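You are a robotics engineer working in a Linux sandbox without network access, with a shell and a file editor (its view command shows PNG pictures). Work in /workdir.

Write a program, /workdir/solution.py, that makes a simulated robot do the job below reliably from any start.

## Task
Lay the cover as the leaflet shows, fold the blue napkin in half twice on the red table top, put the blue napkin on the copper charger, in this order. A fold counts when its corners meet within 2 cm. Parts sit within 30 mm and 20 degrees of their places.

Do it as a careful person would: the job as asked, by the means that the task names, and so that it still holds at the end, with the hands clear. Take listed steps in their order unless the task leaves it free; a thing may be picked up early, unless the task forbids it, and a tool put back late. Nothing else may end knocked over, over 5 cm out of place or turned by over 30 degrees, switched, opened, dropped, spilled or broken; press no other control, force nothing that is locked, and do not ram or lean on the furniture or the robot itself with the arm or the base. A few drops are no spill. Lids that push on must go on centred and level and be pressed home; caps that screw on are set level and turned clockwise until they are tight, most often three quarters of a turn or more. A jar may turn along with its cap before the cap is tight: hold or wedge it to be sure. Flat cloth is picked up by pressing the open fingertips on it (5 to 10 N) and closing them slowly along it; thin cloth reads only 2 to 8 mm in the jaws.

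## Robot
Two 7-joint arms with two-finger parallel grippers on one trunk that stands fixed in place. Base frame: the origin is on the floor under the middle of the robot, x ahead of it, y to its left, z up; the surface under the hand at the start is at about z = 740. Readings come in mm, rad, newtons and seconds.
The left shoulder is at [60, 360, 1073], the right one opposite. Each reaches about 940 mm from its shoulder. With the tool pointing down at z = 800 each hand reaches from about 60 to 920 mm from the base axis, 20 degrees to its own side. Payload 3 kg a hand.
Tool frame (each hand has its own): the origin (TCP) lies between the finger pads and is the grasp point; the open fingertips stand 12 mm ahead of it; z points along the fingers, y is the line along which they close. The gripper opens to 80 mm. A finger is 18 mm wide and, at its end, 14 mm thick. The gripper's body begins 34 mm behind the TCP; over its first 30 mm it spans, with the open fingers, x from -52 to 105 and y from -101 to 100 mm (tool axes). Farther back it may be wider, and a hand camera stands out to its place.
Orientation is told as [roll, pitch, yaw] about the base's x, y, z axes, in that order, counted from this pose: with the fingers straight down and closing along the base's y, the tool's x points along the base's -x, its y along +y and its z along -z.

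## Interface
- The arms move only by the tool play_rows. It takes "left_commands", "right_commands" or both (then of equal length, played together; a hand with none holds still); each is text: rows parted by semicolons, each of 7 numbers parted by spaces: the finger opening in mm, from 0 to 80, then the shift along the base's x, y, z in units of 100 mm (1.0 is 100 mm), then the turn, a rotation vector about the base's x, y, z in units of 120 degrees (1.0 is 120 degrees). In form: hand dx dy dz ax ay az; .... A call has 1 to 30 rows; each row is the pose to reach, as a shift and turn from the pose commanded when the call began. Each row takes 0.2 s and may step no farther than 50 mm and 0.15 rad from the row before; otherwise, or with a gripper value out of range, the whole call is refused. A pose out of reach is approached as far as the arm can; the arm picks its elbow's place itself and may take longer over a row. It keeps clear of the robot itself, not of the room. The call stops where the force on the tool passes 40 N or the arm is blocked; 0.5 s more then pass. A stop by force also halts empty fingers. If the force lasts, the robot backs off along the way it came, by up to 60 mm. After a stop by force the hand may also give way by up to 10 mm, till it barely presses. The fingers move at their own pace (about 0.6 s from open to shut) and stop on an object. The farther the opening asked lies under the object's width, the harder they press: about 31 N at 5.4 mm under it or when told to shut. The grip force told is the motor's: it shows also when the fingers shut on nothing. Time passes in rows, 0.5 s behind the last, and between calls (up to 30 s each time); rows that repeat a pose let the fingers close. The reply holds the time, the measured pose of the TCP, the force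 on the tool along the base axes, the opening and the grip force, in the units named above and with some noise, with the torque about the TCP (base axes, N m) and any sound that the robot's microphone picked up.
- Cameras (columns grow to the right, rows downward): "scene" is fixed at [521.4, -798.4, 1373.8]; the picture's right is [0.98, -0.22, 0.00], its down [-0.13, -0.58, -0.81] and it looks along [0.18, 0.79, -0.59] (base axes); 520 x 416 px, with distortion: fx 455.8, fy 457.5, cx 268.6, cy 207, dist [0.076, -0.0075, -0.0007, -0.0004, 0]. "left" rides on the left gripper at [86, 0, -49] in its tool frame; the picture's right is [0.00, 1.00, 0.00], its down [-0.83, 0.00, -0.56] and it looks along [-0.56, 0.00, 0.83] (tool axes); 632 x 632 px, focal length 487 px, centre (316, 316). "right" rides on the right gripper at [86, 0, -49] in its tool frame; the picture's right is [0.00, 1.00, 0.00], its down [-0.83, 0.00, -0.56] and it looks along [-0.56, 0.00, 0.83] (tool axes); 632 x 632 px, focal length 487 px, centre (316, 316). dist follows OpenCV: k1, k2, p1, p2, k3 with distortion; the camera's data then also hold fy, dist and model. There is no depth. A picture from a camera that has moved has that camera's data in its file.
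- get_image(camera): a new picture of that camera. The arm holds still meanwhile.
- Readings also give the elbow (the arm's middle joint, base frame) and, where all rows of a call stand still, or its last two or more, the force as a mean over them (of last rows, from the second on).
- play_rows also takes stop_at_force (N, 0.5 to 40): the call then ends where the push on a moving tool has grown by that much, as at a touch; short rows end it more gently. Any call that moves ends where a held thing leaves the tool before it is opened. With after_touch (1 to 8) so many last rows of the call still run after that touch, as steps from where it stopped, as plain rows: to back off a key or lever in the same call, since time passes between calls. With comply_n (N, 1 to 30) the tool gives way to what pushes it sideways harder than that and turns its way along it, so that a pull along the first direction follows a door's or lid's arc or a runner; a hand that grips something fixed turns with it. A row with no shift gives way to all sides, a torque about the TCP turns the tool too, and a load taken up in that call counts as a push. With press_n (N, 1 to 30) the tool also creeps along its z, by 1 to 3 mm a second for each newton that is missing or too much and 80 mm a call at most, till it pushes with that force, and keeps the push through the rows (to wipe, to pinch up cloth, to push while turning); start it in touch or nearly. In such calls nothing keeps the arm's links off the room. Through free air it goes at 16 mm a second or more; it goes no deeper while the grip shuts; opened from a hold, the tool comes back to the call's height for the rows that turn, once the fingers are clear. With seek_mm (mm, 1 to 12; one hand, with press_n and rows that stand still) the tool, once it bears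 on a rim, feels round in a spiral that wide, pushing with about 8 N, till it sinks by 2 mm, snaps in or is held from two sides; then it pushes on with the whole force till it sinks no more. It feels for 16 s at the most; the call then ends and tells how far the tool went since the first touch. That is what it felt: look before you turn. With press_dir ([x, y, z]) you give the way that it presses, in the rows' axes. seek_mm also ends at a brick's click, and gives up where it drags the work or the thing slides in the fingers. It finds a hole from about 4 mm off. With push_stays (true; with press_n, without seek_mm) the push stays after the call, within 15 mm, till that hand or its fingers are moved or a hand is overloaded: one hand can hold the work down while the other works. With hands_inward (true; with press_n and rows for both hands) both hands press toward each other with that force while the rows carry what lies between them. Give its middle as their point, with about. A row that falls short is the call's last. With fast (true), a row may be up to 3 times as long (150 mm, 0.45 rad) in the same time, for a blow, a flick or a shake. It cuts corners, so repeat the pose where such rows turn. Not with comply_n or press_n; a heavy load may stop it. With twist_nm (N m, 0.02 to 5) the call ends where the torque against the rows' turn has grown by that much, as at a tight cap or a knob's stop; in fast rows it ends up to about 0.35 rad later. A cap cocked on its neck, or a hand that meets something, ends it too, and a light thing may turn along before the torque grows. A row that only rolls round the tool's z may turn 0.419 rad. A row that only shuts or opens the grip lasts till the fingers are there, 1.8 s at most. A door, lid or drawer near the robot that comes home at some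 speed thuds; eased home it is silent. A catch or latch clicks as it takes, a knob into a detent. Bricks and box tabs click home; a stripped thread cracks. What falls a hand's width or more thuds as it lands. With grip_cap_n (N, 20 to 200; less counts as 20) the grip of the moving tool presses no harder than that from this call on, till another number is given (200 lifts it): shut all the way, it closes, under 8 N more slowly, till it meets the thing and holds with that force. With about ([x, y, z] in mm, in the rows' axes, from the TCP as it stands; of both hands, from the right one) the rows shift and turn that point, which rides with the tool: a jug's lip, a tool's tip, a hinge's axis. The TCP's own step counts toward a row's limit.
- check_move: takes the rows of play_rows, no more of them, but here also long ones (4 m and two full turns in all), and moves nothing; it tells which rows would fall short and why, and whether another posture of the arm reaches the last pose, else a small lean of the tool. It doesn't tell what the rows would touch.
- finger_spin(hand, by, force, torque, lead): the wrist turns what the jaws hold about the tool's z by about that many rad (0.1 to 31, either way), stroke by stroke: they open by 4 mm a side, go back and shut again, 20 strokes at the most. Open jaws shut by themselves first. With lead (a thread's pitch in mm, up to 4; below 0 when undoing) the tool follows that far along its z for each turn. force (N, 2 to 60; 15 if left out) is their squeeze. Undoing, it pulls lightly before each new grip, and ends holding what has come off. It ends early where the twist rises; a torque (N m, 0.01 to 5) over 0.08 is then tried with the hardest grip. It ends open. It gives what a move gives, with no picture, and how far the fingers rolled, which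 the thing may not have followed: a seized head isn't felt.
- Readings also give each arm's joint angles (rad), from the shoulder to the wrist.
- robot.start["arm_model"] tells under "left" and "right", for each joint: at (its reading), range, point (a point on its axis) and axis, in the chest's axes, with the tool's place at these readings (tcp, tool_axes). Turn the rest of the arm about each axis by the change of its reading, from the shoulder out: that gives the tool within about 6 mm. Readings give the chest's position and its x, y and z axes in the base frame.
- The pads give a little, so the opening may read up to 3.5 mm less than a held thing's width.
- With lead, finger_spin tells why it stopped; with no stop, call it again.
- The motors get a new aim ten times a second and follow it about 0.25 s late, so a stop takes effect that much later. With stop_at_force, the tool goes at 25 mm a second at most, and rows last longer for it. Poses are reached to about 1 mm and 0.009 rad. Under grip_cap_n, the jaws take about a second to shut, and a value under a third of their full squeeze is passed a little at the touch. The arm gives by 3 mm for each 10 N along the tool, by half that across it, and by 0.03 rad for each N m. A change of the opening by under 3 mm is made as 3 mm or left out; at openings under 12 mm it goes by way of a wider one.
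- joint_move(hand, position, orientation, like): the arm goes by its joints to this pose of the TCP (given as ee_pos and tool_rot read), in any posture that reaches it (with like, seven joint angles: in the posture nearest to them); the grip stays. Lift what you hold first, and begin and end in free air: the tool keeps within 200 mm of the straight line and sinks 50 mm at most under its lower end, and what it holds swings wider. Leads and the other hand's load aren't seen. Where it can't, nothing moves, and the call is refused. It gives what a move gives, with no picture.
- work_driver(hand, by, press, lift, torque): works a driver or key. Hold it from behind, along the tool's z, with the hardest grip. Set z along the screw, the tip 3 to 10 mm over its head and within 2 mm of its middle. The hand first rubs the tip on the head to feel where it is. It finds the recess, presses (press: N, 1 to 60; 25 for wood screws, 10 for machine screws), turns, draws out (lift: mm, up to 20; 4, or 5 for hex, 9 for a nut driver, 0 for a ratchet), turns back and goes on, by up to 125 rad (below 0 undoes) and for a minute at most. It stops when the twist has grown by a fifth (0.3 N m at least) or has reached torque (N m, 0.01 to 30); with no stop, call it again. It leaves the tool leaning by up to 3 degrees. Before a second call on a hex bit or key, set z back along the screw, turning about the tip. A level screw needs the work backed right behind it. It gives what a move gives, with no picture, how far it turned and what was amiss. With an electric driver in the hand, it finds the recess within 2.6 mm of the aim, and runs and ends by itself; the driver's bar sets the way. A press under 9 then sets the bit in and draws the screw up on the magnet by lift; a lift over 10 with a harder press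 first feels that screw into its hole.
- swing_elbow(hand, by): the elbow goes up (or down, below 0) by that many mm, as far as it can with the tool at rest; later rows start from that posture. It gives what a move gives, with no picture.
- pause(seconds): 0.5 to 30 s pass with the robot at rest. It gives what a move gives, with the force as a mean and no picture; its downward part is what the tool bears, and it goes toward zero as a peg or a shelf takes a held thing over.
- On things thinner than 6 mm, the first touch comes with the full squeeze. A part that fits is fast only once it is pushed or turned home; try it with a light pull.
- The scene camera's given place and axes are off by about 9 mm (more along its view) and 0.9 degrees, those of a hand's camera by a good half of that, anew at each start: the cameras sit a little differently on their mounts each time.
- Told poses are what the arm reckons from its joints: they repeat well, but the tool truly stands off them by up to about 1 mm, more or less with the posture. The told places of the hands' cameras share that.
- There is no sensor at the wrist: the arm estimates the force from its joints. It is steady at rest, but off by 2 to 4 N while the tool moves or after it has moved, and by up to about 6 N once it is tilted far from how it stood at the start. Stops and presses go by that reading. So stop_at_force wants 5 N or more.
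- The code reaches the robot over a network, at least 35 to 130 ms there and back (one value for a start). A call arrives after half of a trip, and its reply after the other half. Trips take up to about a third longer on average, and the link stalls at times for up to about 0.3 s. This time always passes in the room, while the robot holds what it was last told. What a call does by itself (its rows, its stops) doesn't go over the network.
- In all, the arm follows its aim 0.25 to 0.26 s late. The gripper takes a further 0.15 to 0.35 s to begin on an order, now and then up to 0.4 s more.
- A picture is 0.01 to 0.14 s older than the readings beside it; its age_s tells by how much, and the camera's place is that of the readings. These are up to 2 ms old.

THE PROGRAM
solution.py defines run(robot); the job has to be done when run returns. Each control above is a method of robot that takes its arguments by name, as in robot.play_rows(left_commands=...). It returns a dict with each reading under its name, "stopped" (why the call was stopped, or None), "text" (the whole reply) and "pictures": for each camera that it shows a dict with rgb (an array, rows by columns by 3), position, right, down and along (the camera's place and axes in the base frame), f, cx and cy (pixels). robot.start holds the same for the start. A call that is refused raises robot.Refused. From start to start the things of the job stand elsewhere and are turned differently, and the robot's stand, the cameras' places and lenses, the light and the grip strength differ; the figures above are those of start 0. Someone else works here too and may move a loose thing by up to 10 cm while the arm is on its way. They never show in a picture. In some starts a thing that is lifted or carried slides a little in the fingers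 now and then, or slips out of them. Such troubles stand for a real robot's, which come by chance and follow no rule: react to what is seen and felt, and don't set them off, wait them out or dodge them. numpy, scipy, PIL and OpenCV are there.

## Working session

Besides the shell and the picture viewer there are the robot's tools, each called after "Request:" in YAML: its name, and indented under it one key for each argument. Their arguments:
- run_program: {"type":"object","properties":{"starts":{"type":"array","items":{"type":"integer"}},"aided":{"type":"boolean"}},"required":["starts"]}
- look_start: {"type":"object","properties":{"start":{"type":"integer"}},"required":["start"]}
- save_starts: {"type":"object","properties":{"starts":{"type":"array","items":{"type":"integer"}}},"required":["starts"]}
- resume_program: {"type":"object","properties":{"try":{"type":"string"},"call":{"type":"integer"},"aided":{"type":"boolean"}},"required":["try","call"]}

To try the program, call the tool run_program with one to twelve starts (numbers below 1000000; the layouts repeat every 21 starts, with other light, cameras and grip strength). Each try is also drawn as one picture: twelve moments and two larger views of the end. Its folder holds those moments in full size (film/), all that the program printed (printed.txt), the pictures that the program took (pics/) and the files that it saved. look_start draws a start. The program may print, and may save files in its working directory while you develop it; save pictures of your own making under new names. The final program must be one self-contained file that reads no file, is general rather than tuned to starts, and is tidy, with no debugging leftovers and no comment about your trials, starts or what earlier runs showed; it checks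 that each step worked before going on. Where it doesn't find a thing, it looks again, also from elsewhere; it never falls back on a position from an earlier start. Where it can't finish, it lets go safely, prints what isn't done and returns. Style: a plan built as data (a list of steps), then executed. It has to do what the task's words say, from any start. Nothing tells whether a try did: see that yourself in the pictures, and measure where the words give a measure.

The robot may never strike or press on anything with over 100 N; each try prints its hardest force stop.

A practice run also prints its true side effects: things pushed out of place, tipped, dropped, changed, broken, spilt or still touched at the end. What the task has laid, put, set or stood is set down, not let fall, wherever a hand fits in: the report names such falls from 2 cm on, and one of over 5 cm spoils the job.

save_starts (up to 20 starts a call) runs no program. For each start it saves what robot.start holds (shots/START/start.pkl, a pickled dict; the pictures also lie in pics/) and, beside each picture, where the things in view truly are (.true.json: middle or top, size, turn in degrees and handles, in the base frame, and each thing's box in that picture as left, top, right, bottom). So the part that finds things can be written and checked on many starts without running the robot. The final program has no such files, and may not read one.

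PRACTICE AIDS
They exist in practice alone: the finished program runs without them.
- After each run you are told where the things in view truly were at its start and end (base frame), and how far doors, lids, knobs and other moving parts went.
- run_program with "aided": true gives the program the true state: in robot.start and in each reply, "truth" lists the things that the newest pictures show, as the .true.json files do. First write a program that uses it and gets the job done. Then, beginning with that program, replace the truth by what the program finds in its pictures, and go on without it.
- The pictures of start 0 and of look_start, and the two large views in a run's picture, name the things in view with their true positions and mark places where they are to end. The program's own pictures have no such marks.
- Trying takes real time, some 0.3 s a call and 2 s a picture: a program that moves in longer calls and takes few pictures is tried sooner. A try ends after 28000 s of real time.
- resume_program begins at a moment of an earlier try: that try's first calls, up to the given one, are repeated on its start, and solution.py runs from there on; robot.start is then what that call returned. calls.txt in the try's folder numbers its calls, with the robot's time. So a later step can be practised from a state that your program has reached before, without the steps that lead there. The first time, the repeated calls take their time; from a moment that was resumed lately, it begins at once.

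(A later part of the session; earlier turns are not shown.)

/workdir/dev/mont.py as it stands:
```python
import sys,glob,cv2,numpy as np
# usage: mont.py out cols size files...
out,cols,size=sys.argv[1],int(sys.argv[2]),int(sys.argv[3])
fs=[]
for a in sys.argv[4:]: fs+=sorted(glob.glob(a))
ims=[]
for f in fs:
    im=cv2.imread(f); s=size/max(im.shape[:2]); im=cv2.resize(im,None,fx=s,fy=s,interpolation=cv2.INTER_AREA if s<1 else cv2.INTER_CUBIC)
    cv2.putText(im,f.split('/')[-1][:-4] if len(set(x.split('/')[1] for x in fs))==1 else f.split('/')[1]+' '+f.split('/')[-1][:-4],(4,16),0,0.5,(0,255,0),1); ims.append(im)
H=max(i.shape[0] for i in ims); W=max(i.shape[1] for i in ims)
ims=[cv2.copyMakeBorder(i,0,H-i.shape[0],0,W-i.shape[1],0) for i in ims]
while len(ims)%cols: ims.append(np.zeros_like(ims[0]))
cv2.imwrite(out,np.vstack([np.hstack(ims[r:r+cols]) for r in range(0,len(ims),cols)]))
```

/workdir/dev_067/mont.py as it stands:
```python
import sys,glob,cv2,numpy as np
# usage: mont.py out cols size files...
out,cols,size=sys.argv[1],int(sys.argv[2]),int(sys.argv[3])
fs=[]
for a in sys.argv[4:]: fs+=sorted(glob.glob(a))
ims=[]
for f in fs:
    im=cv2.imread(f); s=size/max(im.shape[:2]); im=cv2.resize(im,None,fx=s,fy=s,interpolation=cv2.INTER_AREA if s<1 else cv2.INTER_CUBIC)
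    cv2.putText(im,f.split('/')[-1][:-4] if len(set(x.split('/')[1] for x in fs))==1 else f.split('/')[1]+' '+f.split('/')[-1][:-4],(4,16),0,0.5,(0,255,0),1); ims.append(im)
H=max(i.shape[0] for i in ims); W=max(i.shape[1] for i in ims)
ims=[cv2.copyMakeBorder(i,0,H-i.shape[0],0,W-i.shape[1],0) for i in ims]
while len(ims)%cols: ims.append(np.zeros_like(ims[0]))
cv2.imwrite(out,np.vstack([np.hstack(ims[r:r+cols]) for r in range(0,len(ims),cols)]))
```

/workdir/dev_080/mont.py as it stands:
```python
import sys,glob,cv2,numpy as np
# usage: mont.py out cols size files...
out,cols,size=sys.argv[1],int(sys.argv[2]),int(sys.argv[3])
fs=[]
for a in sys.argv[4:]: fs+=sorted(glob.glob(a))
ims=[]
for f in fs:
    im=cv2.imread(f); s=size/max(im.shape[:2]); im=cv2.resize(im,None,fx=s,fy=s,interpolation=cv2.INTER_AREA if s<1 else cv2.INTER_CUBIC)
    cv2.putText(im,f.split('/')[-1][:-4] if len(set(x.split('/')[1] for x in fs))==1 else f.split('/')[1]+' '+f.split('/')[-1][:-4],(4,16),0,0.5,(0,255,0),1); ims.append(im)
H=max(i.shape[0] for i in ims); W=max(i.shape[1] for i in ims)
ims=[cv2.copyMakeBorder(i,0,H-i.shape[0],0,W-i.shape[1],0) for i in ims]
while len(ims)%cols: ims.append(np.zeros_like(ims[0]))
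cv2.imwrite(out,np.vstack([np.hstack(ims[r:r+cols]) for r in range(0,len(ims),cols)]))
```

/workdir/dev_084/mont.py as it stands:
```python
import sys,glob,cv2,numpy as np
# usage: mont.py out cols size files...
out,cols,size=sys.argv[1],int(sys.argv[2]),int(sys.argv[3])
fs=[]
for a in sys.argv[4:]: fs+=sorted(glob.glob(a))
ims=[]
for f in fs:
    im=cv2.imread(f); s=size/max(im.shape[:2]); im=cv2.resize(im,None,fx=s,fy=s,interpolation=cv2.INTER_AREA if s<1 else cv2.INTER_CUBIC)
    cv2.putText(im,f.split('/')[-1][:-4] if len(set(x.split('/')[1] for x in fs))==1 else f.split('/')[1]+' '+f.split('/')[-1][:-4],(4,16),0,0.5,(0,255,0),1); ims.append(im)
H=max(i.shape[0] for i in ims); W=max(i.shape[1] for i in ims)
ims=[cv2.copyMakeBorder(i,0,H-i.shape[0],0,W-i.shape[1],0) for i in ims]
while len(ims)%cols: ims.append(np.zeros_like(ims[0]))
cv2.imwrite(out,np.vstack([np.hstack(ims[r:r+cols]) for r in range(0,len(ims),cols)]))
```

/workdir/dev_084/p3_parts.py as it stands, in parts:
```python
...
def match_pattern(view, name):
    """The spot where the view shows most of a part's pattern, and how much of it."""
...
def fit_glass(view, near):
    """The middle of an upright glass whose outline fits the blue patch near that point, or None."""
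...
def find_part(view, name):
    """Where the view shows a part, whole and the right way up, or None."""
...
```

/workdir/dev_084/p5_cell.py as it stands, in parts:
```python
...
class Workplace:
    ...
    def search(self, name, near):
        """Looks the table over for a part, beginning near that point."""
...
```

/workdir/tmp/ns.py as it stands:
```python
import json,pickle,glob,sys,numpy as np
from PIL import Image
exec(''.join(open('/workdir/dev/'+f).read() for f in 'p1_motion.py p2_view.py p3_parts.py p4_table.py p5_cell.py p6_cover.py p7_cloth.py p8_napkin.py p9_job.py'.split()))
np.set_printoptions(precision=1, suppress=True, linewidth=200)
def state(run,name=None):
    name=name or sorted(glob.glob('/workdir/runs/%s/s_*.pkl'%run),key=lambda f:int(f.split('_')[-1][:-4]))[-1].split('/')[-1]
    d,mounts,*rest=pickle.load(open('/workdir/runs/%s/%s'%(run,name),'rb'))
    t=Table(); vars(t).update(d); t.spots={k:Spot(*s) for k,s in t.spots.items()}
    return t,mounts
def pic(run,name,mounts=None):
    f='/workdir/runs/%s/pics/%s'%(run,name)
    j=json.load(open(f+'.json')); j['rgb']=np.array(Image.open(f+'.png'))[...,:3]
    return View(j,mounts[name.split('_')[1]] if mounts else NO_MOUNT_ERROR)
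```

Request:
run_program:
  starts: [5004,5005,5006,5007,5008,5009,5010,5011,5012,5013,5014,5015]
  aided: true

```text
start 5004: the program ran to its end; ended at 864 s after 407 calls; force stops 0; side effects: none; picture: runs/085_start5004/film.png
truly, at the start (base frame, mm): dessert fork middle [851.0, 334.0, 746.0], turned -79.0 degrees; dessert spoon middle [769.0, 304.0, 747.0], turned -81.0 degrees; blue shot glass middle [712.0, 153.0, 774.0], turned -67.0 degrees; pink favour box middle [817.0, -429.0, 761.0], turned -48.0 degrees; gold tea light middle [795.0, 77.0, 755.0], turned -83.0 degrees; blue napkin middle [588.0, 220.0, 758.0], its own corners [[619.0, 304.0, 742.0], [673.0, 174.0, 741.0], [638.0, 104.0, 741.0], [505.0, 228.0, 741.0]], 29% lying open; red table top top [810.0, 0.0, 740.0], turned -90.0 degrees; cover charger top [650.0, -170.0, 745.0], turned -90.0 degrees; copper charger middle [650.0, -170.0, 747.0], turned -90.0 degrees
truly, at the end (base frame, mm): dessert fork middle [628.0, 13.0, 746.0], turned 0.0 degrees; dessert spoon middle [626.0, -359.0, 747.0], turned 0.0 degrees; blue shot glass middle [797.0, -311.0, 774.0], turned -81.0 degrees; pink favour box middle [805.0, -41.0, 761.0], turned -90.0 degrees; gold tea light middle [842.0, -171.0, 755.0], turned -113.0 degrees; blue napkin middle [611.0, 301.0, 750.0], its own corners [[553.0, 133.0, 743.0], [609.0, 321.0, 748.0], [759.0, 484.0, 744.0], [607.0, 282.0, 741.0]], 30% lying open; red table top top [810.0, 0.0, 740.0], turned -90.0 degrees; cover charger top [650.0, -170.0, 745.0], turned -90.0 degrees
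UNDONE ['6@341 the napkin is not in the left hand', '6@526 the napkin does not trail by a corner', '6@668 the napkin does not lie as a triangle', '6@852 the napkin does not trail by a corner']

start 5005: the program ran to its end; ended at 839 s after 375 calls; force stops 0; side effects: none; picture: runs/085_start5005/film.png
truly, at the start (base frame, mm): dessert fork middle [855.0, 374.0, 746.0], turned -95.0 degrees; dessert spoon middle [741.0, 402.0, 747.0], turned -103.0 degrees; blue shot glass middle [840.0, 229.0, 774.0], turned -97.0 degrees; pink favour box middle [871.0, -311.0, 761.0], turned -49.0 degrees; gold tea light middle [731.0, 202.0, 755.0], turned -123.0 degrees; blue napkin middle [588.0, 320.0, 758.0], its own corners [[619.0, 405.0, 742.0], [673.0, 274.0, 741.0], [638.0, 204.0, 741.0], [505.0, 328.0, 741.0]], 29% lying open; red table top top [810.0, 100.0, 740.0], turned -90.0 degrees; cover charger top [650.0, -70.0, 745.0], turned -90.0 degrees; copper charger middle [650.0, -70.0, 747.0], turned -90.0 degrees; leaflet middle [1011.0, 73.0, 873.0], turned -84.0 degrees
truly, at the end (base frame, mm): dessert fork middle [629.0, 111.0, 746.0], turned 0.0 degrees; dessert spoon middle [630.0, -259.0, 747.0], turned 0.0 degrees; blue shot glass middle [798.0, -211.0, 774.0], turned -173.0 degrees; pink favour box middle [807.0, 58.0, 761.0], turned 0.0 degrees; gold tea light middle [843.0, -72.0, 755.0], turned 162.0 degrees; blue napkin middle [536.0, 293.0, 758.0], its own corners [[650.0, 211.0, 750.0], [553.0, 280.0, 741.0], [475.0, 369.0, 758.0], [446.0, 316.0, 756.0]], 18% lying open; red table top top [810.0, 100.0, 740.0], turned -90.0 degrees; cover charger top [650.0, -70.0, 745.0], turned -90.0 degrees
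UNDONE ['6@388 the napkin is not in the right hand', '6@488 the right hand did not get there (fell short)', '6@696 the napkin does not trail by a corner', '6@808 the napkin does not lie as a triangle']

start 5006: the program ran to its end; ended at 1261 s after 589 calls; force stops 1, the hardest at 40 N; side effects: none; picture: runs/085_start5006/film.png
truly, at the start (base frame, mm): dessert fork middle [826.0, 331.0, 746.0], turned -89.0 degrees; dessert spoon middle [746.0, 268.0, 747.0], turned -106.0 degrees; blue shot glass middle [713.0, 27.0, 774.0], turned -128.0 degrees; pink favour box middle [733.0, -426.0, 761.0], turned -62.0 degrees; gold tea light middle [781.0, 112.0, 755.0], turned -70.0 degrees; blue napkin middle [588.0, 220.0, 758.0], its own corners [[619.0, 304.0, 742.0], [673.0, 174.0, 741.0], [638.0, 104.0, 741.0], [505.0, 228.0, 741.0]], 29% lying open; red table top top [810.0, 0.0, 740.0], turned -90.0 degrees; cover charger top [650.0, -170.0, 745.0], turned -90.0 degrees; copper charger middle [650.0, -170.0, 747.0], turned -90.0 degrees
truly, at the end (base frame, mm): dessert fork middle [628.0, 14.0, 746.0], turned 0.0 degrees; dessert spoon middle [626.0, -364.0, 747.0], turned -1.0 degrees; blue shot glass middle [797.0, -311.0, 774.0], turned -144.0 degrees; pink favour box middle [808.0, -42.0, 761.0], turned 180.0 degrees; gold tea light middle [841.0, -172.0, 755.0], turned -101.0 degrees; blue napkin middle [562.0, 217.0, 758.0], its own corners [[702.0, 163.0, 749.0], [484.0, 264.0, 749.0], [543.0, 148.0, 751.0], [492.0, 227.0, 780.0]], 23% lying open; red table top top [810.0, 0.0, 740.0], turned -90.0 degrees; cover charger top [650.0, -170.0, 745.0], turned -90.0 degrees
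UNDONE ['8@505 INJECT', '6@724 the napkin does not lie open', '6@906 the napkin does not trail by a corner', '6@993 the right hand did not get there (fell short)', '6@1227 the napkin does not lie as a triangle']

start 5007: the program ran to its end; ended at 1320 s after 645 calls; force stops 0; side effects: none; picture: runs/085_start5007/film.png
truly, at the start (base frame, mm): dessert fork middle [775.0, 347.0, 746.0], turned -97.0 degrees; dessert spoon middle [709.0, 324.0, 747.0], turned -91.0 degrees; blue shot glass middle [752.0, 76.0, 774.0], turned -93.0 degrees; pink favour box middle [811.0, -431.0, 761.0], turned -98.0 degrees; gold tea light middle [834.0, 27.0, 755.0], turned -100.0 degrees; blue napkin middle [588.0, 220.0, 758.0], its own corners [[619.0, 305.0, 742.0], [673.0, 174.0, 741.0], [638.0, 104.0, 741.0], [505.0, 228.0, 741.0]], 29% lying open; red table top top [810.0, 0.0, 740.0], turned -90.0 degrees; cover charger top [650.0, -170.0, 745.0], turned -90.0 degrees; copper charger middle [650.0, -170.0, 747.0], turned -90.0 degrees
truly, at the end (base frame, mm): dessert fork middle [630.0, 14.0, 746.0], turned 0.0 degrees; dessert spoon middle [628.0, -363.0, 747.0], turned 0.0 degrees; blue shot glass middle [798.0, -310.0, 774.0], turned -108.0 degrees; pink favour box middle [809.0, -41.0, 761.0], turned -180.0 degrees; gold tea light middle [843.0, -170.0, 755.0], turned 170.0 degrees; blue napkin middle [562.0, 241.0, 759.0], its own corners [[500.0, 240.0, 741.0], [566.0, 311.0, 749.0], [712.0, 156.0, 746.0], [561.0, 189.0, 747.0]], 20% lying open; red table top top [810.0, 0.0, 740.0], turned -90.0 degrees; cover charger top [650.0, -170.0, 745.0], turned -90.0 degrees
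UNDONE ['F1 9', '9@548 INJECT', '6@734 the napkin does not trail by a corner', '6@880 the napkin does not lie as a triangle', '6@1093 the napkin does not lie as a triangle', '6@1290 the napkin does not lie as a triangle']

start 5008: the program ran to its end; ended at 713 s after 372 calls; force stops 0; side effects: none; picture: runs/085_start5008/film.png
truly, at the start (base frame, mm): dessert fork middle [872.0, 289.0, 746.0], turned -83.0 degrees; dessert spoon middle [760.0, 275.0, 747.0], turned -99.0 degrees; blue shot glass middle [713.0, 51.0, 774.0], turned -63.0 degrees; pink favour box middle [866.0, -407.0, 761.0], turned -70.0 degrees; gold tea light middle [797.0, 51.0, 755.0], turned -92.0 degrees; blue napkin middle [588.0, 220.0, 758.0], its own corners [[619.0, 304.0, 742.0], [673.0, 174.0, 741.0], [638.0, 104.0, 741.0], [505.0, 228.0, 741.0]], 29% lying open; red table top top [810.0, 0.0, 740.0], turned -90.0 degrees; cover charger top [650.0, -170.0, 745.0], turned -90.0 degrees; copper charger middle [650.0, -170.0, 747.0], turned -90.0 degrees
truly, at the end (base frame, mm): dessert fork middle [631.0, 10.0, 746.0], turned 0.0 degrees; dessert spoon middle [626.0, -360.0, 747.0], turned 0.0 degrees; blue shot glass middle [798.0, -310.0, 774.0], turned -77.0 degrees; pink favour box middle [807.0, -41.0, 761.0], turned 0.0 degrees; gold tea light middle [842.0, -168.0, 755.0], turned -121.0 degrees; blue napkin middle [650.0, 186.0, 743.0], its own corners [[728.0, 105.0, 746.0], [725.0, 111.0, 746.0], [742.0, 112.0, 741.0], [733.0, 108.0, 741.0]], 27% lying open; red table top top [810.0, 0.0, 740.0], turned -90.0 degrees; cover charger top [650.0, -170.0, 745.0], turned -90.0 degrees
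UNDONE ['F1 7', 'F2 6', 'F3 5', "11@616 the napkin's corner is not where it should be", '11@689 the hands did not get there (stopped in row 15 (left hand): the arm wa']

start 5009: the program ran to its end; ended at 677 s after 369 calls; force stops 0; side effects: none; picture: runs/085_start5009/film.png
truly, at the start (base frame, mm): dessert fork middle [902.0, 306.0, 746.0], turned -121.0 degrees; dessert spoon middle [773.0, 303.0, 747.0], turned -95.0 degrees; blue shot glass middle [764.0, 153.0, 774.0], turned -60.0 degrees; pink favour box middle [729.0, -399.0, 761.0], turned -93.0 degrees; gold tea light middle [748.0, 47.0, 755.0], turned -88.0 degrees; blue napkin middle [588.0, 220.0, 758.0], its own corners [[619.0, 304.0, 742.0], [673.0, 174.0, 741.0], [638.0, 104.0, 741.0], [505.0, 228.0, 741.0]], 29% lying open; red table top top [810.0, 0.0, 740.0], turned -90.0 degrees; cover charger top [650.0, -170.0, 745.0], turned -90.0 degrees; copper charger middle [650.0, -170.0, 747.0], turned -90.0 degrees
truly, at the end (base frame, mm): dessert fork middle [631.0, 16.0, 746.0], turned 0.0 degrees; dessert spoon middle [615.0, -200.0, 754.0], turned -2.0 degrees; blue shot glass middle [764.0, 153.0, 774.0], turned -60.0 degrees; pink favour box middle [667.0, -439.0, 761.0], turned -90.0 degrees; gold tea light middle [748.0, 47.0, 755.0], turned -88.0 degrees; blue napkin middle [588.0, 220.0, 758.0], its own corners [[619.0, 304.0, 742.0], [673.0, 174.0, 741.0], [638.0, 104.0, 741.0], [505.0, 228.0, 741.0]], 29% lying open; cover charger top [650.0, -170.0, 745.0], turned -90.0 degrees
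UNDONE ['2@328 the spoon is not to be seen', '2@448 the spoon is not to be seen', '2@562 the spoon is not to be seen', '2@677 the spoon is not to be seen']

start 5010: the program ran to its end; ended at 1004 s after 440 calls; force stops 0; side effects: none; picture: runs/085_start5010/film.png
truly, at the start (base frame, mm): dessert fork middle [841.0, 216.0, 746.0], turned -107.0 degrees; dessert spoon middle [721.0, 243.0, 747.0], turned -83.0 degrees; blue shot glass middle [703.0, 57.0, 774.0], turned -76.0 degrees; pink favour box middle [738.0, -407.0, 761.0], turned -91.0 degrees; gold tea light middle [803.0, 57.0, 755.0], turned -71.0 degrees; blue napkin middle [588.0, 220.0, 758.0], its own corners [[619.0, 304.0, 742.0], [673.0, 174.0, 741.0], [638.0, 104.0, 741.0], [505.0, 228.0, 741.0]], 29% lying open; red table top top [810.0, 0.0, 740.0], turned -90.0 degrees; cover charger top [650.0, -170.0, 745.0], turned -90.0 degrees; copper charger middle [650.0, -170.0, 747.0], turned -90.0 degrees
truly, at the end (base frame, mm): dessert fork middle [628.0, 14.0, 746.0], turned 0.0 degrees; dessert spoon middle [627.0, -362.0, 747.0], turned 0.0 degrees; blue shot glass middle [797.0, -310.0, 774.0], turned -107.0 degrees; pink favour box middle [807.0, -41.0, 761.0], turned 180.0 degrees; gold tea light middle [841.0, -171.0, 755.0], turned -161.0 degrees; blue napkin middle [632.0, 307.0, 750.0], its own corners [[642.0, 278.0, 742.0], [758.0, 447.0, 753.0], [608.0, 252.0, 746.0], [510.0, 151.0, 741.0]], 46% lying open; red table top top [810.0, 0.0, 740.0], turned -90.0 degrees; cover charger top [650.0, -170.0, 745.0], turned -90.0 degrees
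UNDONE ['6@384 the napkin is not in the left hand', '6@573 the napkin does not trail by a corner', '6@783 the napkin does not trail by a corner', '6@993 the napkin does not trail by a corner']

start 5011: the program ran to its end; ended at 734 s after 408 calls; force stops 0; side effects: none; picture: runs/085_start5011/film.png
truly, at the start (base frame, mm): dessert fork middle [850.0, 287.0, 746.0], turned -96.0 degrees; dessert spoon middle [761.0, 247.0, 747.0], turned -101.0 degrees; blue shot glass middle [680.0, 106.0, 774.0], turned -60.0 degrees; pink favour box middle [670.0, -462.0, 761.0], turned -80.0 degrees; gold tea light middle [842.0, -21.0, 755.0], turned -86.0 degrees; blue napkin middle [588.0, 220.0, 758.0], its own corners [[619.0, 304.0, 742.0], [673.0, 174.0, 741.0], [638.0, 104.0, 741.0], [505.0, 228.0, 741.0]], 29% lying open; red table top top [810.0, 0.0, 740.0], turned -90.0 degrees; cover charger top [650.0, -170.0, 745.0], turned -90.0 degrees; copper charger middle [650.0, -170.0, 747.0], turned -90.0 degrees
truly, at the end (base frame, mm): dessert fork middle [611.0, 4.0, 746.0], turned -10.0 degrees; dessert spoon middle [628.0, -363.0, 747.0], turned 0.0 degrees; blue shot glass middle [678.0, 41.0, 760.0], turned -34.0 degrees; pink favour box middle [670.0, -462.0, 761.0], turned -80.0 degrees; gold tea light middle [842.0, -21.0, 755.0], turned -86.0 degrees; blue napkin middle [588.0, 220.0, 758.0], its own corners [[619.0, 304.0, 742.0], [673.0, 174.0, 741.0], [638.0, 104.0, 741.0], [505.0, 228.0, 741.0]], 29% lying open; red table top top [810.0, 0.0, 740.0], turned -90.0 degrees; cover charger top [650.0, -170.0, 745.0], turned -90.0 degrees
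UNDONE ['3@312 the glass is not to be seen', '3@532 the glass is not to be seen', '3@632 the glass is not to be seen', '3@734 the glass is not to be seen']

start 5012: the program ran to its end; ended at 1203 s after 543 calls; force stops 0; side effects: none; picture: runs/085_start5012/film.png
truly, at the start (base frame, mm): dessert fork middle [823.0, 237.0, 746.0], turned -71.0 degrees; dessert spoon middle [727.0, 195.0, 747.0], turned -85.0 degrees; blue shot glass middle [734.0, 9.0, 774.0], turned -78.0 degrees; pink favour box middle [896.0, -381.0, 761.0], turned -64.0 degrees; gold tea light middle [732.0, -69.0, 755.0], turned -70.0 degrees; blue napkin middle [588.0, 120.0, 758.0], its own corners [[619.0, 204.0, 742.0], [673.0, 74.0, 741.0], [638.0, 4.0, 741.0], [505.0, 128.0, 741.0]], 29% lying open; red table top top [810.0, -100.0, 740.0], turned -90.0 degrees; cover charger top [650.0, -270.0, 745.0], turned -90.0 degrees; copper charger middle [650.0, -270.0, 747.0], turned -90.0 degrees
truly, at the end (base frame, mm): dessert fork middle [629.0, -86.0, 746.0], turned 0.0 degrees; dessert spoon middle [628.0, -457.0, 747.0], turned 0.0 degrees; blue shot glass middle [798.0, -409.0, 774.0], turned -108.0 degrees; pink favour box middle [800.0, -140.0, 761.0], turned -84.0 degrees; gold tea light middle [842.0, -270.0, 755.0], turned -130.0 degrees; blue napkin middle [582.0, 62.0, 759.0], its own corners [[595.0, 164.0, 747.0], [715.0, 90.0, 747.0], [467.0, 113.0, 748.0], [498.0, 19.0, 741.0]], 20% lying open; red table top top [810.0, -100.0, 740.0], turned -90.0 degrees; cover charger top [650.0, -270.0, 745.0], turned -90.0 degrees; copper charger middle [650.0, -270.0, 747.0], turned -90.0 degrees
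UNDONE ['8@507 INJECT', '6@728 the napkin does not lie open', '6@822 the napkin does not lie as a triangle', '6@962 the right hand did not get there (fell short)', '6@1170 the right hand did not get there (fell short)']

start 5013: the program ran to its end; ended at 781 s after 449 calls; force stops 0; side effects: none; picture: runs/085_start5013/film.png
truly, at the start (base frame, mm): dessert fork middle [820.0, 270.0, 746.0], turned -93.0 degrees; dessert spoon middle [899.0, 374.0, 747.0], turned -91.0 degrees; blue shot glass middle [742.0, 152.0, 774.0], turned -56.0 degrees; pink favour box middle [687.0, -308.0, 761.0], turned -95.0 degrees; gold tea light middle [821.0, 135.0, 755.0], turned -104.0 degrees; blue napkin middle [588.0, 320.0, 758.0], its own corners [[619.0, 404.0, 742.0], [673.0, 274.0, 741.0], [638.0, 204.0, 741.0], [505.0, 328.0, 741.0]], 29% lying open; red table top top [810.0, 100.0, 740.0], turned -90.0 degrees; cover charger top [650.0, -70.0, 745.0], turned -90.0 degrees; copper charger middle [650.0, -70.0, 747.0], turned -90.0 degrees
truly, at the end (base frame, mm): dessert fork middle [631.0, 111.0, 746.0], turned 0.0 degrees; dessert spoon middle [630.0, -256.0, 747.0], turned 0.0 degrees; blue shot glass middle [799.0, -210.0, 774.0], turned -87.0 degrees; gold tea light middle [843.0, -71.0, 755.0], turned -45.0 degrees; blue napkin middle [634.0, 329.0, 743.0], its own corners [[473.0, 502.0, 744.0], [783.0, 489.0, 741.0], [785.0, 164.0, 741.0], [473.0, 174.0, 744.0]], 89% lying open
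UNDONE ['3@322 the glass is not to be seen', '7@619 the glass is not to be seen', '7@702 the glass is not to be seen', '7@781 the glass is not to be seen']

start 5014: the program ran to its end; ended at 1428 s after 690 calls; force stops 0; side effects: none; picture: runs/085_start5014/film.png
truly, at the start (base frame, mm): dessert fork middle [818.0, 240.0, 746.0], turned -72.0 degrees; dessert spoon middle [730.0, 326.0, 747.0], turned -83.0 degrees; blue shot glass middle [734.0, 144.0, 774.0], turned -102.0 degrees; pink favour box middle [872.0, -389.0, 761.0], turned -56.0 degrees; gold tea light middle [762.0, 44.0, 755.0], turned -114.0 degrees; blue napkin middle [588.0, 220.0, 758.0], its own corners [[619.0, 304.0, 742.0], [673.0, 174.0, 741.0], [638.0, 104.0, 741.0], [505.0, 228.0, 741.0]], 29% lying open; red table top top [810.0, 0.0, 740.0], turned -90.0 degrees; cover charger top [650.0, -170.0, 745.0], turned -90.0 degrees; copper charger middle [650.0, -170.0, 747.0], turned -90.0 degrees
truly, at the end (base frame, mm): dessert fork middle [630.0, 11.0, 746.0], turned 1.0 degrees; dessert spoon middle [627.0, -362.0, 747.0], turned 0.0 degrees; blue shot glass middle [800.0, -309.0, 774.0], turned -115.0 degrees; pink favour box middle [805.0, -41.0, 761.0], turned 0.0 degrees; gold tea light middle [843.0, -171.0, 755.0], turned -84.0 degrees; blue napkin middle [557.0, 208.0, 758.0], its own corners [[497.0, 162.0, 741.0], [501.0, 251.0, 741.0], [517.0, 124.0, 746.0], [706.0, 181.0, 753.0]], 20% lying open; red table top top [810.0, 0.0, 740.0], turned -90.0 degrees; cover charger top [644.0, -170.0, 745.0], turned -90.0 degrees
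UNDONE ['F1 10', 'F2 11', 'F3 11', '11@656 INJECT', '6@819 the hands did not get there (stopped in row 19 (left hand): the held t', '6@1045 the napkin does not lie as a triangle', '6@1226 the left hand did not get there (fell short)', '6@1398 the napkin does not lie as a triangle']

start 5015: the program ran to its end; ended at 277 s after 141 calls; force stops 0; side effects: none; picture: runs/085_start5015/film.png
truly, at the start (base frame, mm): dessert fork middle [882.0, 181.0, 746.0], turned -104.0 degrees; dessert spoon middle [756.0, 203.0, 747.0], turned -93.0 degrees; blue shot glass middle [702.0, 33.0, 774.0], turned -123.0 degrees; pink favour box middle [801.0, -474.0, 761.0], turned -84.0 degrees; gold tea light middle [785.0, -49.0, 755.0], turned -119.0 degrees; blue napkin middle [588.0, 120.0, 758.0], its own corners [[619.0, 204.0, 742.0], [673.0, 74.0, 741.0], [638.0, 4.0, 741.0], [505.0, 128.0, 741.0]], 29% lying open; red table top top [810.0, -100.0, 740.0], turned -90.0 degrees; cover charger top [650.0, -270.0, 745.0], turned -90.0 degrees; copper charger middle [650.0, -270.0, 747.0], turned -90.0 degrees; leaflet middle [1002.0, -268.0, 873.0], turned -88.0 degrees
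truly, at the end (base frame, mm): dessert fork middle [630.0, -86.0, 746.0], turned 0.0 degrees; dessert spoon middle [626.0, -462.0, 747.0], turned -1.0 degrees; blue shot glass middle [798.0, -412.0, 774.0], turned -63.0 degrees; pink favour box middle [810.0, -140.0, 761.0], turned 180.0 degrees; gold tea light middle [849.0, -83.0, 755.0], turned -121.0 degrees; blue napkin middle [588.0, 120.0, 758.0], its own corners [[619.0, 204.0, 742.0], [673.0, 74.0, 741.0], [638.0, 4.0, 741.0], [505.0, 128.0, 741.0]], 29% lying open; red table top top [810.0, -100.0, 740.0], turned -90.0 degrees; cover charger top [650.0, -270.0, 745.0], turned -90.0 degrees; copper charger middle [650.0, -270.0, 747.0], turned -90.0 degrees
UNDONE ['5@269 no way to bring the tea light to its place', '5@273 no way to bring the tea light to its place', '5@275 no way to bring the tea light to its place', '5@277 no way to bring the tea light to its place']
```

```bash
cd /workdir; for s in 5009 5011 5013 5015; do echo "## $s"; awk '/^== 6/{exit} {print}' runs/085_start$s/log.txt | cut -c1-170 | head -34; done
```

```text
## 5009
== 0 look the table over  call 0 T 0
== 1 lay the fork  call 39 T 55
  72 pull fork Spot(xy=array([903., 306.]), yaw=np.float64(-121.26234562728428)) [913, 314, 759, 0, 30, -184] [869, 374, 759, 0, 30, -184]
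  100 fork left c83 [855, 345, -103]->[631, 15, 0] lift 80
   STOP 113.5 stopped in row 5 (left hand): the held thing left the tool; the commanded pose is now the measured one [] {'left': ([724, 343, 836, 7, 0, -103], [631, 15, 8
moving the fork: the left hand did not get there (stopped in row 5 (left hand): the held thing left the tool; the commanded pose is now the measured one)
  119 fork left c89 [743, 353, -109]->[631, 15, 0] lift 80
== 2 lay the spoon  call 78 T 146
  158 favour box right c41 [732, -398, -3]->[670, -440, 0] lift 40
  184 spoon left c87 [780, 303, -94]->[590, 60, 0] lift 80
  217 spoon right c74 [592, 62, 0]->[630, -358, 0] lift 40
   STOP 229.8 stopped in row 10 (right hand): the held thing left the tool; the commanded pose is now the measured one [] {'right': ([621, -258, 794, 2, 0, 0], [630, -358
moving the spoon: the right hand did not get there (stopped in row 10 (right hand): the held thing left the tool; the commanded pose is now the measured one)
lay the spoon: the spoon is not to be seen
== 2 lay the spoon  call 177 T 328
lay the spoon: the spoon is not to be seen
== 2 lay the spoon  call 241 T 448
lay the spoon: the spoon is not to be seen
== 2 lay the spoon  call 305 T 562
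lay the spoon: the spoon is not to be seen
## 5011
== 0 look the table over  call 0 T 0
== 1 lay the fork  call 39 T 56
  68 fork left c117 [851, 284, -96]->[630, 13, 0] lift 96
== 2 lay the spoon  call 57 T 95
  109 spoon left c87 [764, 246, -100]->[570, 60, 0] lift 96
  144 spoon right c62 [571, 61, 0]->[630, -360, 0] lift 40
== 3 lay the glass  call 89 T 164
  170 glass right c48 [681, 105, 0]->[799, -311, 0] lift 96
   STOP 181.6 stopped in row 5 (right hand): the held thing left the tool; the commanded pose is now the measured one [] {'right': ([681, 104, 880, 0, 0, 0], [681, 105, 8
moving the glass: the right hand did not get there (stopped in row 5 (right hand): the held thing left the tool; the commanded pose is now the measured one)
  203 glass right c40 [672, 47, 0]->[799, -311, 0] lift 64
lay the glass: the glass is not to be seen
== 3 lay the glass  call 172 T 312
  411 glass right c40 [672, 47, 0]->[799, -311, 0] lift 64
moving the glass: it is not in the fingers
lay the glass: the glass is not to be seen
== 3 lay the glass  call 289 T 532
lay the glass: the glass is not to be seen
== 3 lay the glass  call 348 T 632
lay the glass: the glass is not to be seen
## 5013
== 0 look the table over  call 0 T 0
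== 1 lay the fork  call 41 T 58
  72 fork left c60 [822, 268, -93]->[630, 113, 0] lift 96
moving the fork: it is not in the fingers
  92 fork left c88 [843, 324, -93]->[630, 113, 0] lift 96
== 2 lay the spoon  call 69 T 119
  133 pull spoon Spot(xy=array([902., 373.]), yaw=np.float64(-89.8060636089491)) [907, 383, 759, 0, 30, -179] [832, 382, 759, 0, 30, -179]
  159 spoon left c229 [826, 363, -59]->[630, -260, 0] lift 96
== 3 lay the glass  call 98 T 200
  221 glass right c97 [743, 150, 0]->[799, -211, 0] lift 96
lay the glass: the glass is not to be seen
== 3 lay the glass  call 174 T 322
== 4 lay the favour box  call 177 T 328
  335 favour box right c137 [690, -310, -5]->[809, 58, 0] lift 52
== 5 lay the tea light  call 192 T 362
  376 tea light left c72 [822, 134, 0]->[570, 160, 0] lift 96
  411 tea light right c87 [573, 162, 0]->[844, -71, 0] lift 52
## 5015
== 0 look the table over  call 0 T 0
== 1 lay the fork  call 37 T 55
  69 pull fork Spot(xy=array([882., 178.]), yaw=np.float64(-104.01090918995766)) [889, 187, 759, 0, 30, -192] [816, 203, 759, 0, 30, -192]
  95 fork left c66 [803, 192, -83]->[630, -86, 0] lift 96
== 2 lay the spoon  call 64 T 120
  135 spoon left c58 [759, 203, -92]->[630, -40, 0] lift 80
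  172 spoon right c61 [634, -38, 0]->[630, -459, 0] lift 40
== 3 lay the glass  call 95 T 191
  197 glass right c45 [705, 34, 0]->[799, -410, 0] lift 64
== 4 lay the favour box  call 110 T 220
  226 favour box right c79 [804, -474, 6]->[809, -141, 0] lift 52
== 5 lay the tea light  call 125 T 251
  259 tea light right c60 [788, -49, 0]->[844, -270, 0] lift 52
lay the tea light: no way to bring the tea light to its place
== 5 lay the tea light  call 135 T 269
lay the tea light: no way to bring the tea light to its place
== 5 lay the tea light  call 137 T 273
lay the tea light: no way to bring the tea light to its place
== 5 lay the tea light  call 139 T 275
lay the tea light: no way to bring the tea light to its place
```

```bash
cd /workdir && python3 - <<'EOF'
import glob,re
n=0;tr=0
for f in sorted(glob.glob('runs/0[5-8]*/log.txt')):
    L=open(f).read().split('\n')
    if not any('lay the fork' in l for l in L) or not any(' lift ' in l for l in L): continue
    n+=1; tr+=sum(' lift ' in l for l in L)
    for i,l in enumerate(L):
        if l.startswith('moving the'):
            j=max(k for k in range(i) if ' lift ' in L[k]); m=re.search(r"stopped in row (\d+).*\(\[(.*?)\]",L[i-1]) if 'STOP' in L[i-1] else None
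            print(f.split('/')[1][:13],L[j].strip()[:70],'|',(m.group(1),m.group(2)[:16]) if m else l[-30:],'|',L[i+1].strip()[:45])
print(n,'runs',tr,'transfers')
EOF
python3 dev/mont.py tmp/a.png 3 520 runs/085_start5011/film/$(ls runs/085_start5011/film | tail -1) runs/085_start5009/film/$(ls runs/085_start5009/film | tail -1) runs/085_start5015/film/$(ls runs/085_start5015/film | tail -1); ls runs/085_start5013/pics | sed -n 60,110p | tr '\n' ' '; ls runs/085_start5015/film
```

```text
060_start0 160 favour box right c106 [858, -435, 8]->[809, -42, 0] lift 56 | ('3', '858, -434, 819, ') | 177 favour box right c107 [861, -431, 9]->[80
060_start5 90 fork left c160 [853, 235, -88]->[630, 14, 0] lift 85 | fork: it is not in the fingers | 110 fork left c65 [833, 324, -88]->[630, 14, 
060_start7 86 spoon left c127 [743, 401, -102]->[630, -258, 0] lift 70 | ('4', '731, 331, 825, 0') | 104 spoon left c125 [727, 368, -134]->[630, -
063_start10 118 spoon left c46 [764, 274, -99]->[670, 80, 0] lift 70 | ('4', '763, 274, 824, 0') | 140 spoon left c46 [762, 266, -100]->[670, 80
063_start12 60 fork left c270 [842, 215, -107]->[630, 14, 0] lift 110 | ('3', '847, 233, 796, 7') | lay the fork: no way to bring the fork to its
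063_start6 58 fork left c80 [853, 334, -80]->[631, 14, 0] lift 85 | ('4', '786, 238, 841, 5') | 78 fork left c77 [816, 299, -65]->[631, 14, 0
063_start6 189 favour box right c76 [821, -430, 43]->[810, -40, 0] lift 85 | ('4', '820, -431, 829, ') | 204 favour box right c76 [825, -434, -44]->[8
063_start8 232 tea light left c40 [784, 112, 0]->[710, 80, 0] lift 70 | ('4', '784, 112, 828, 0') | 252 tea light left c41 [788, 119, 0]->[710, 8
066_start18 272 tea light right c68 [676, -438, 0]->[844, -170, 0] lift 42 | ('4', '670, -308, 801, ') | 295 tea light right c84 [691, -394, 0]->[844,
066_start5 143 spoon left c46 [760, 200, -102]->[670, 80, 0] lift 70 | ('4', '758, 200, 820, 0') | 161 spoon left c46 [761, 206, -102]->[670, 80
073_start13 71 fork left c107 [853, 284, -97]->[630, 14, 0] lift 85 | fork: it is not in the fingers | 94 pull fork Spot(xy=array([820., 196.]), yaw
073_start19 106 spoon left c103 [727, 280, -84]->[590, 60, 0] lift 70 | ('6', '674, 196, 825, -') | 124 spoon left c166 [693, 231, -60]->[590, 60
073_start7 68 fork left c83 [857, 373, -95]->[630, 115, 0] lift 85 | ('5', '858, 373, 841, 7') | 87 fork left c82 [855, 374, -102]->[630, 115,
073_start7 87 fork left c82 [855, 374, -102]->[630, 115, 0] lift 70 | fork: it is not in the fingers | 106 fork left c59 [807, 394, -104]->[630, 115
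073_start7 268 favour box right c131 [875, -310, 41]->[809, 60, 0] lift 56 | ('3', '875, -309, 820, ') | 289 favour box right c153 [874, -319, 18]->[8
073_start9 266 tea light right c84 [772, 61, 0]->[845, -170, 0] lift 28 | ('8', '815, -143, 786, ') | lay the tea light: no way to bring the tea li
078_start3004 145 spoon left c59 [744, 294, -111]->[630, 60, 0] lift 85 | ('5', '744, 293, 839, 0') | 165 spoon left c60 [744, 306, -111]->[630, 60
078_start3004 222 glass right c76 [712, 145, 0]->[798, -311, 0] lift 70 | ing is in the way at its place | 250 glass right c74 [710, 143, 0]->[798, -311
078_start3005 184 favour box right c127 [905, -401, 30]->[810, -42, 0] lift 70 | ('4', '906, -401, 826, ') | 199 favour box right c114 [909, -402, 14]->[8
078_start3005 199 favour box right c114 [909, -402, 14]->[810, -42, 0] lift 70 |  box: it is not in the fingers | lay the favour box: no way to bring the favou
078_start3006 159 spoon right c99 [515, 22, -89]->[631, -360, 0] lift 28 | ing is in the way at its place | == 3 lay the glass  call 126 T 223
078_start3008 167 spoon left c46 [761, 197, -102]->[670, 80, 0] lift 70 | ('4', '761, 197, 823, 0') | 186 spoon left c47 [760, 205, -105]->[670, 80
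080_start3006 93 fork left c73 [829, 269, -92]->[630, 13, 0] lift 70 | ('4', '828, 269, 813, 0') | 109 fork left c95 [818, 270, -93]->[630, 13, 
080_start3006 147 spoon left c86 [765, 300, -84]->[590, 60, 0] lift 70 | poon: it is not in the fingers | 167 spoon left c97 [841, 366, -94]->[590, 60,
080_start3018 133 spoon left c178 [822, 368, -71]->[628, -259, 0] lift 85 | ('18', '609, -260, 841, ') | STOP 158.2 fell short ['left hand out of reac
080_start3020 131 spoon left c58 [759, 202, -92]->[630, -40, 0] lift 85 | ('5', '759, 203, 839, 0') | 149 spoon left c58 [764, 214, -92]->[630, -40
083_start3002 274 tea light right c69 [709, 63, 0]->[844, -170, 0] lift 28 | ing is in the way at its place | 299 tea light right c69 [710, 51, 0]->[844, -
083_start3002 299 tea light right c69 [710, 51, 0]->[844, -170, 0] lift 28 | ('6', '729, -90, 786, 0') | 314 tea light right c40 [763, -80, 0]->[748, 
084_start4002 229 favour box right c81 [740, -408, -1]->[811, -42, 0] lift 42 | ('3', '739, -408, 806, ') | 250 favour box right c81 [740, -407, -5]->[81
084_start4009 264 favour box right c83 [780, -384, 37]->[810, -42, 0] lift 96 | ing is in the way at its place | 297 favour box right c75 [782, -386, 37]->[81
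084_start4009 297 favour box right c75 [782, -386, 37]->[810, -42, 0] lift 42 | ('3', '781, -386, 806, ') | STOP 311.2 stopped in row 1 (right hand): the
085_start5007 69 fork left c59 [776, 345, -97]->[630, 14, 0] lift 80 | fork: it is not in the fingers | 89 fork left c71 [844, 370, -89]->[630, 14, 0
085_start5008 150 spoon right c62 [574, 59, -1]->[631, -359, 0] lift 40 |  met something on the way down | 162 spoon right c64 [544, 50, 1]->[631, -359,
085_start5009 100 fork left c83 [855, 345, -103]->[631, 15, 0] lift 80 | ('5', '724, 343, 836, 7') | 119 fork left c89 [743, 353, -109]->[631, 15,
085_start5009 217 spoon right c74 [592, 62, 0]->[630, -358, 0] lift 40 | ('10', '621, -258, 794, ') | lay the spoon: the spoon is not to be seen
085_start5011 170 glass right c48 [681, 105, 0]->[799, -311, 0] lift 96 | ('5', '681, 104, 880, 0') | 203 glass right c40 [672, 47, 0]->[799, -311,
085_start5011 411 glass right c40 [672, 47, 0]->[799, -311, 0] lift 64 | lass: it is not in the fingers | lay the glass: the glass is not to be seen
085_start5013 72 fork left c60 [822, 268, -93]->[630, 113, 0] lift 96 | fork: it is not in the fingers | 92 fork left c88 [843, 324, -93]->[630, 113, 
73 runs 528 transfers
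090_right.png 094_left.json 094_left.png 097_left.json 097_left.png 106_left.json 106_left.png 109_left.json 109_left.png 123_right.json 123_right.png 126_right.json 126_right.png 128_right.json 128_right.png 130_right.json 130_right.png 134_left.json 134_left.png 136_left.json 136_left.png 138_left.json 138_left.png 142_right.json 142_right.png 152_right.json 152_right.png 155_right.json 155_right.png 157_right.json 157_right.png 159_right.json 159_right.png 161_right.json 161_right.png 163_right.json 163_right.png 166_right.json 166_right.png 168_right.json 168_right.png 170_right.json 170_right.png 172_right.json 172_right.png 174_right.json 174_right.png 176_right.json 176_right.png 180_left.json 180_left.png 00_0s.png
01_20s.png
02_41s.png
03_55s.png
04_76s.png
05_95s.png
06_115s.png
07_143s.png
08_172s.png
09_194s.png
10_232s.png
11_277s.png
```

```bash
cd /workdir && ls runs/085_start5009/pics | grep png | sed -n 28,44p | tr '\n' ' '; echo; ls runs/085_start5011/pics | grep png | sed -n 24,36p | tr '\n' ' '; echo;  ls runs/085_start5015/pics | grep png | tail -8 | tr '\n' ' '; python3 - <<'EOF'
exec(open('/workdir/tmp/ns.py').read())
t,m=state('085_start5013')
for n in ('123_right','126_right','128_right','130_right','155_right','176_right'):
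    v=pic('085_start5013',n,m); s,sh=match_pattern(v,'glass'); print(n,s,round(sh,2),fit_glass(v,s.xy), find_part(v,'glass'))
EOF
```

```text
087_left.png 099_left.png 103_right.png 105_right.png 108_right.png 118_right.png 122_left.png 124_left.png 135_left.png 139_right.png 141_right.png 150_right.png 152_right.png 154_right.png 157_right.png 159_right.png 161_right.png 
058_left.png 071_left.png 075_right.png 079_left.png 082_left.png 093_left.png 097_right.png 099_right.png 111_right.png 113_right.png 116_right.png 118_right.png 126_right.png 
156_right.png 158_right.png 161_right.png 163_right.png 165_right.png 167_right.png 169_right.png 171_right.png 123_right Spot(xy=array([ 640., -302.]), yaw=0.0) 0.03 None None
126_right Spot(xy=array([732., 135.]), yaw=0.0) 0.56 Spot(xy=array([742.3, 150. ]), yaw=0.0) None
128_right Spot(xy=array([727., 144.]), yaw=0.0) 0.66 Spot(xy=array([743.4, 150.4]), yaw=0.0) None
130_right Spot(xy=array([737., 133.]), yaw=0.0) 0.52 Spot(xy=array([743. , 151.2]), yaw=0.0) None
155_right Spot(xy=array([ 804., -208.]), yaw=0.0) 0.3 Spot(xy=array([ 800.1, -210.9]), yaw=0.0) None
176_right Spot(xy=array([ 330., -293.]), yaw=0.0) 0.0 None None
```

```bash
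cd /workdir && R=runs/085_start; python3 dev/mont.py tmp/a.png 3 480 ${R}5013/pics/128_right.png ${R}5013/pics/155_right.png ${R}5009/pics/150_right.png ${R}5011/pics/111_right.png ${R}5011/pics/118_right.png ${R}5015/pics/167_right.png
```

```text
(no output)
```

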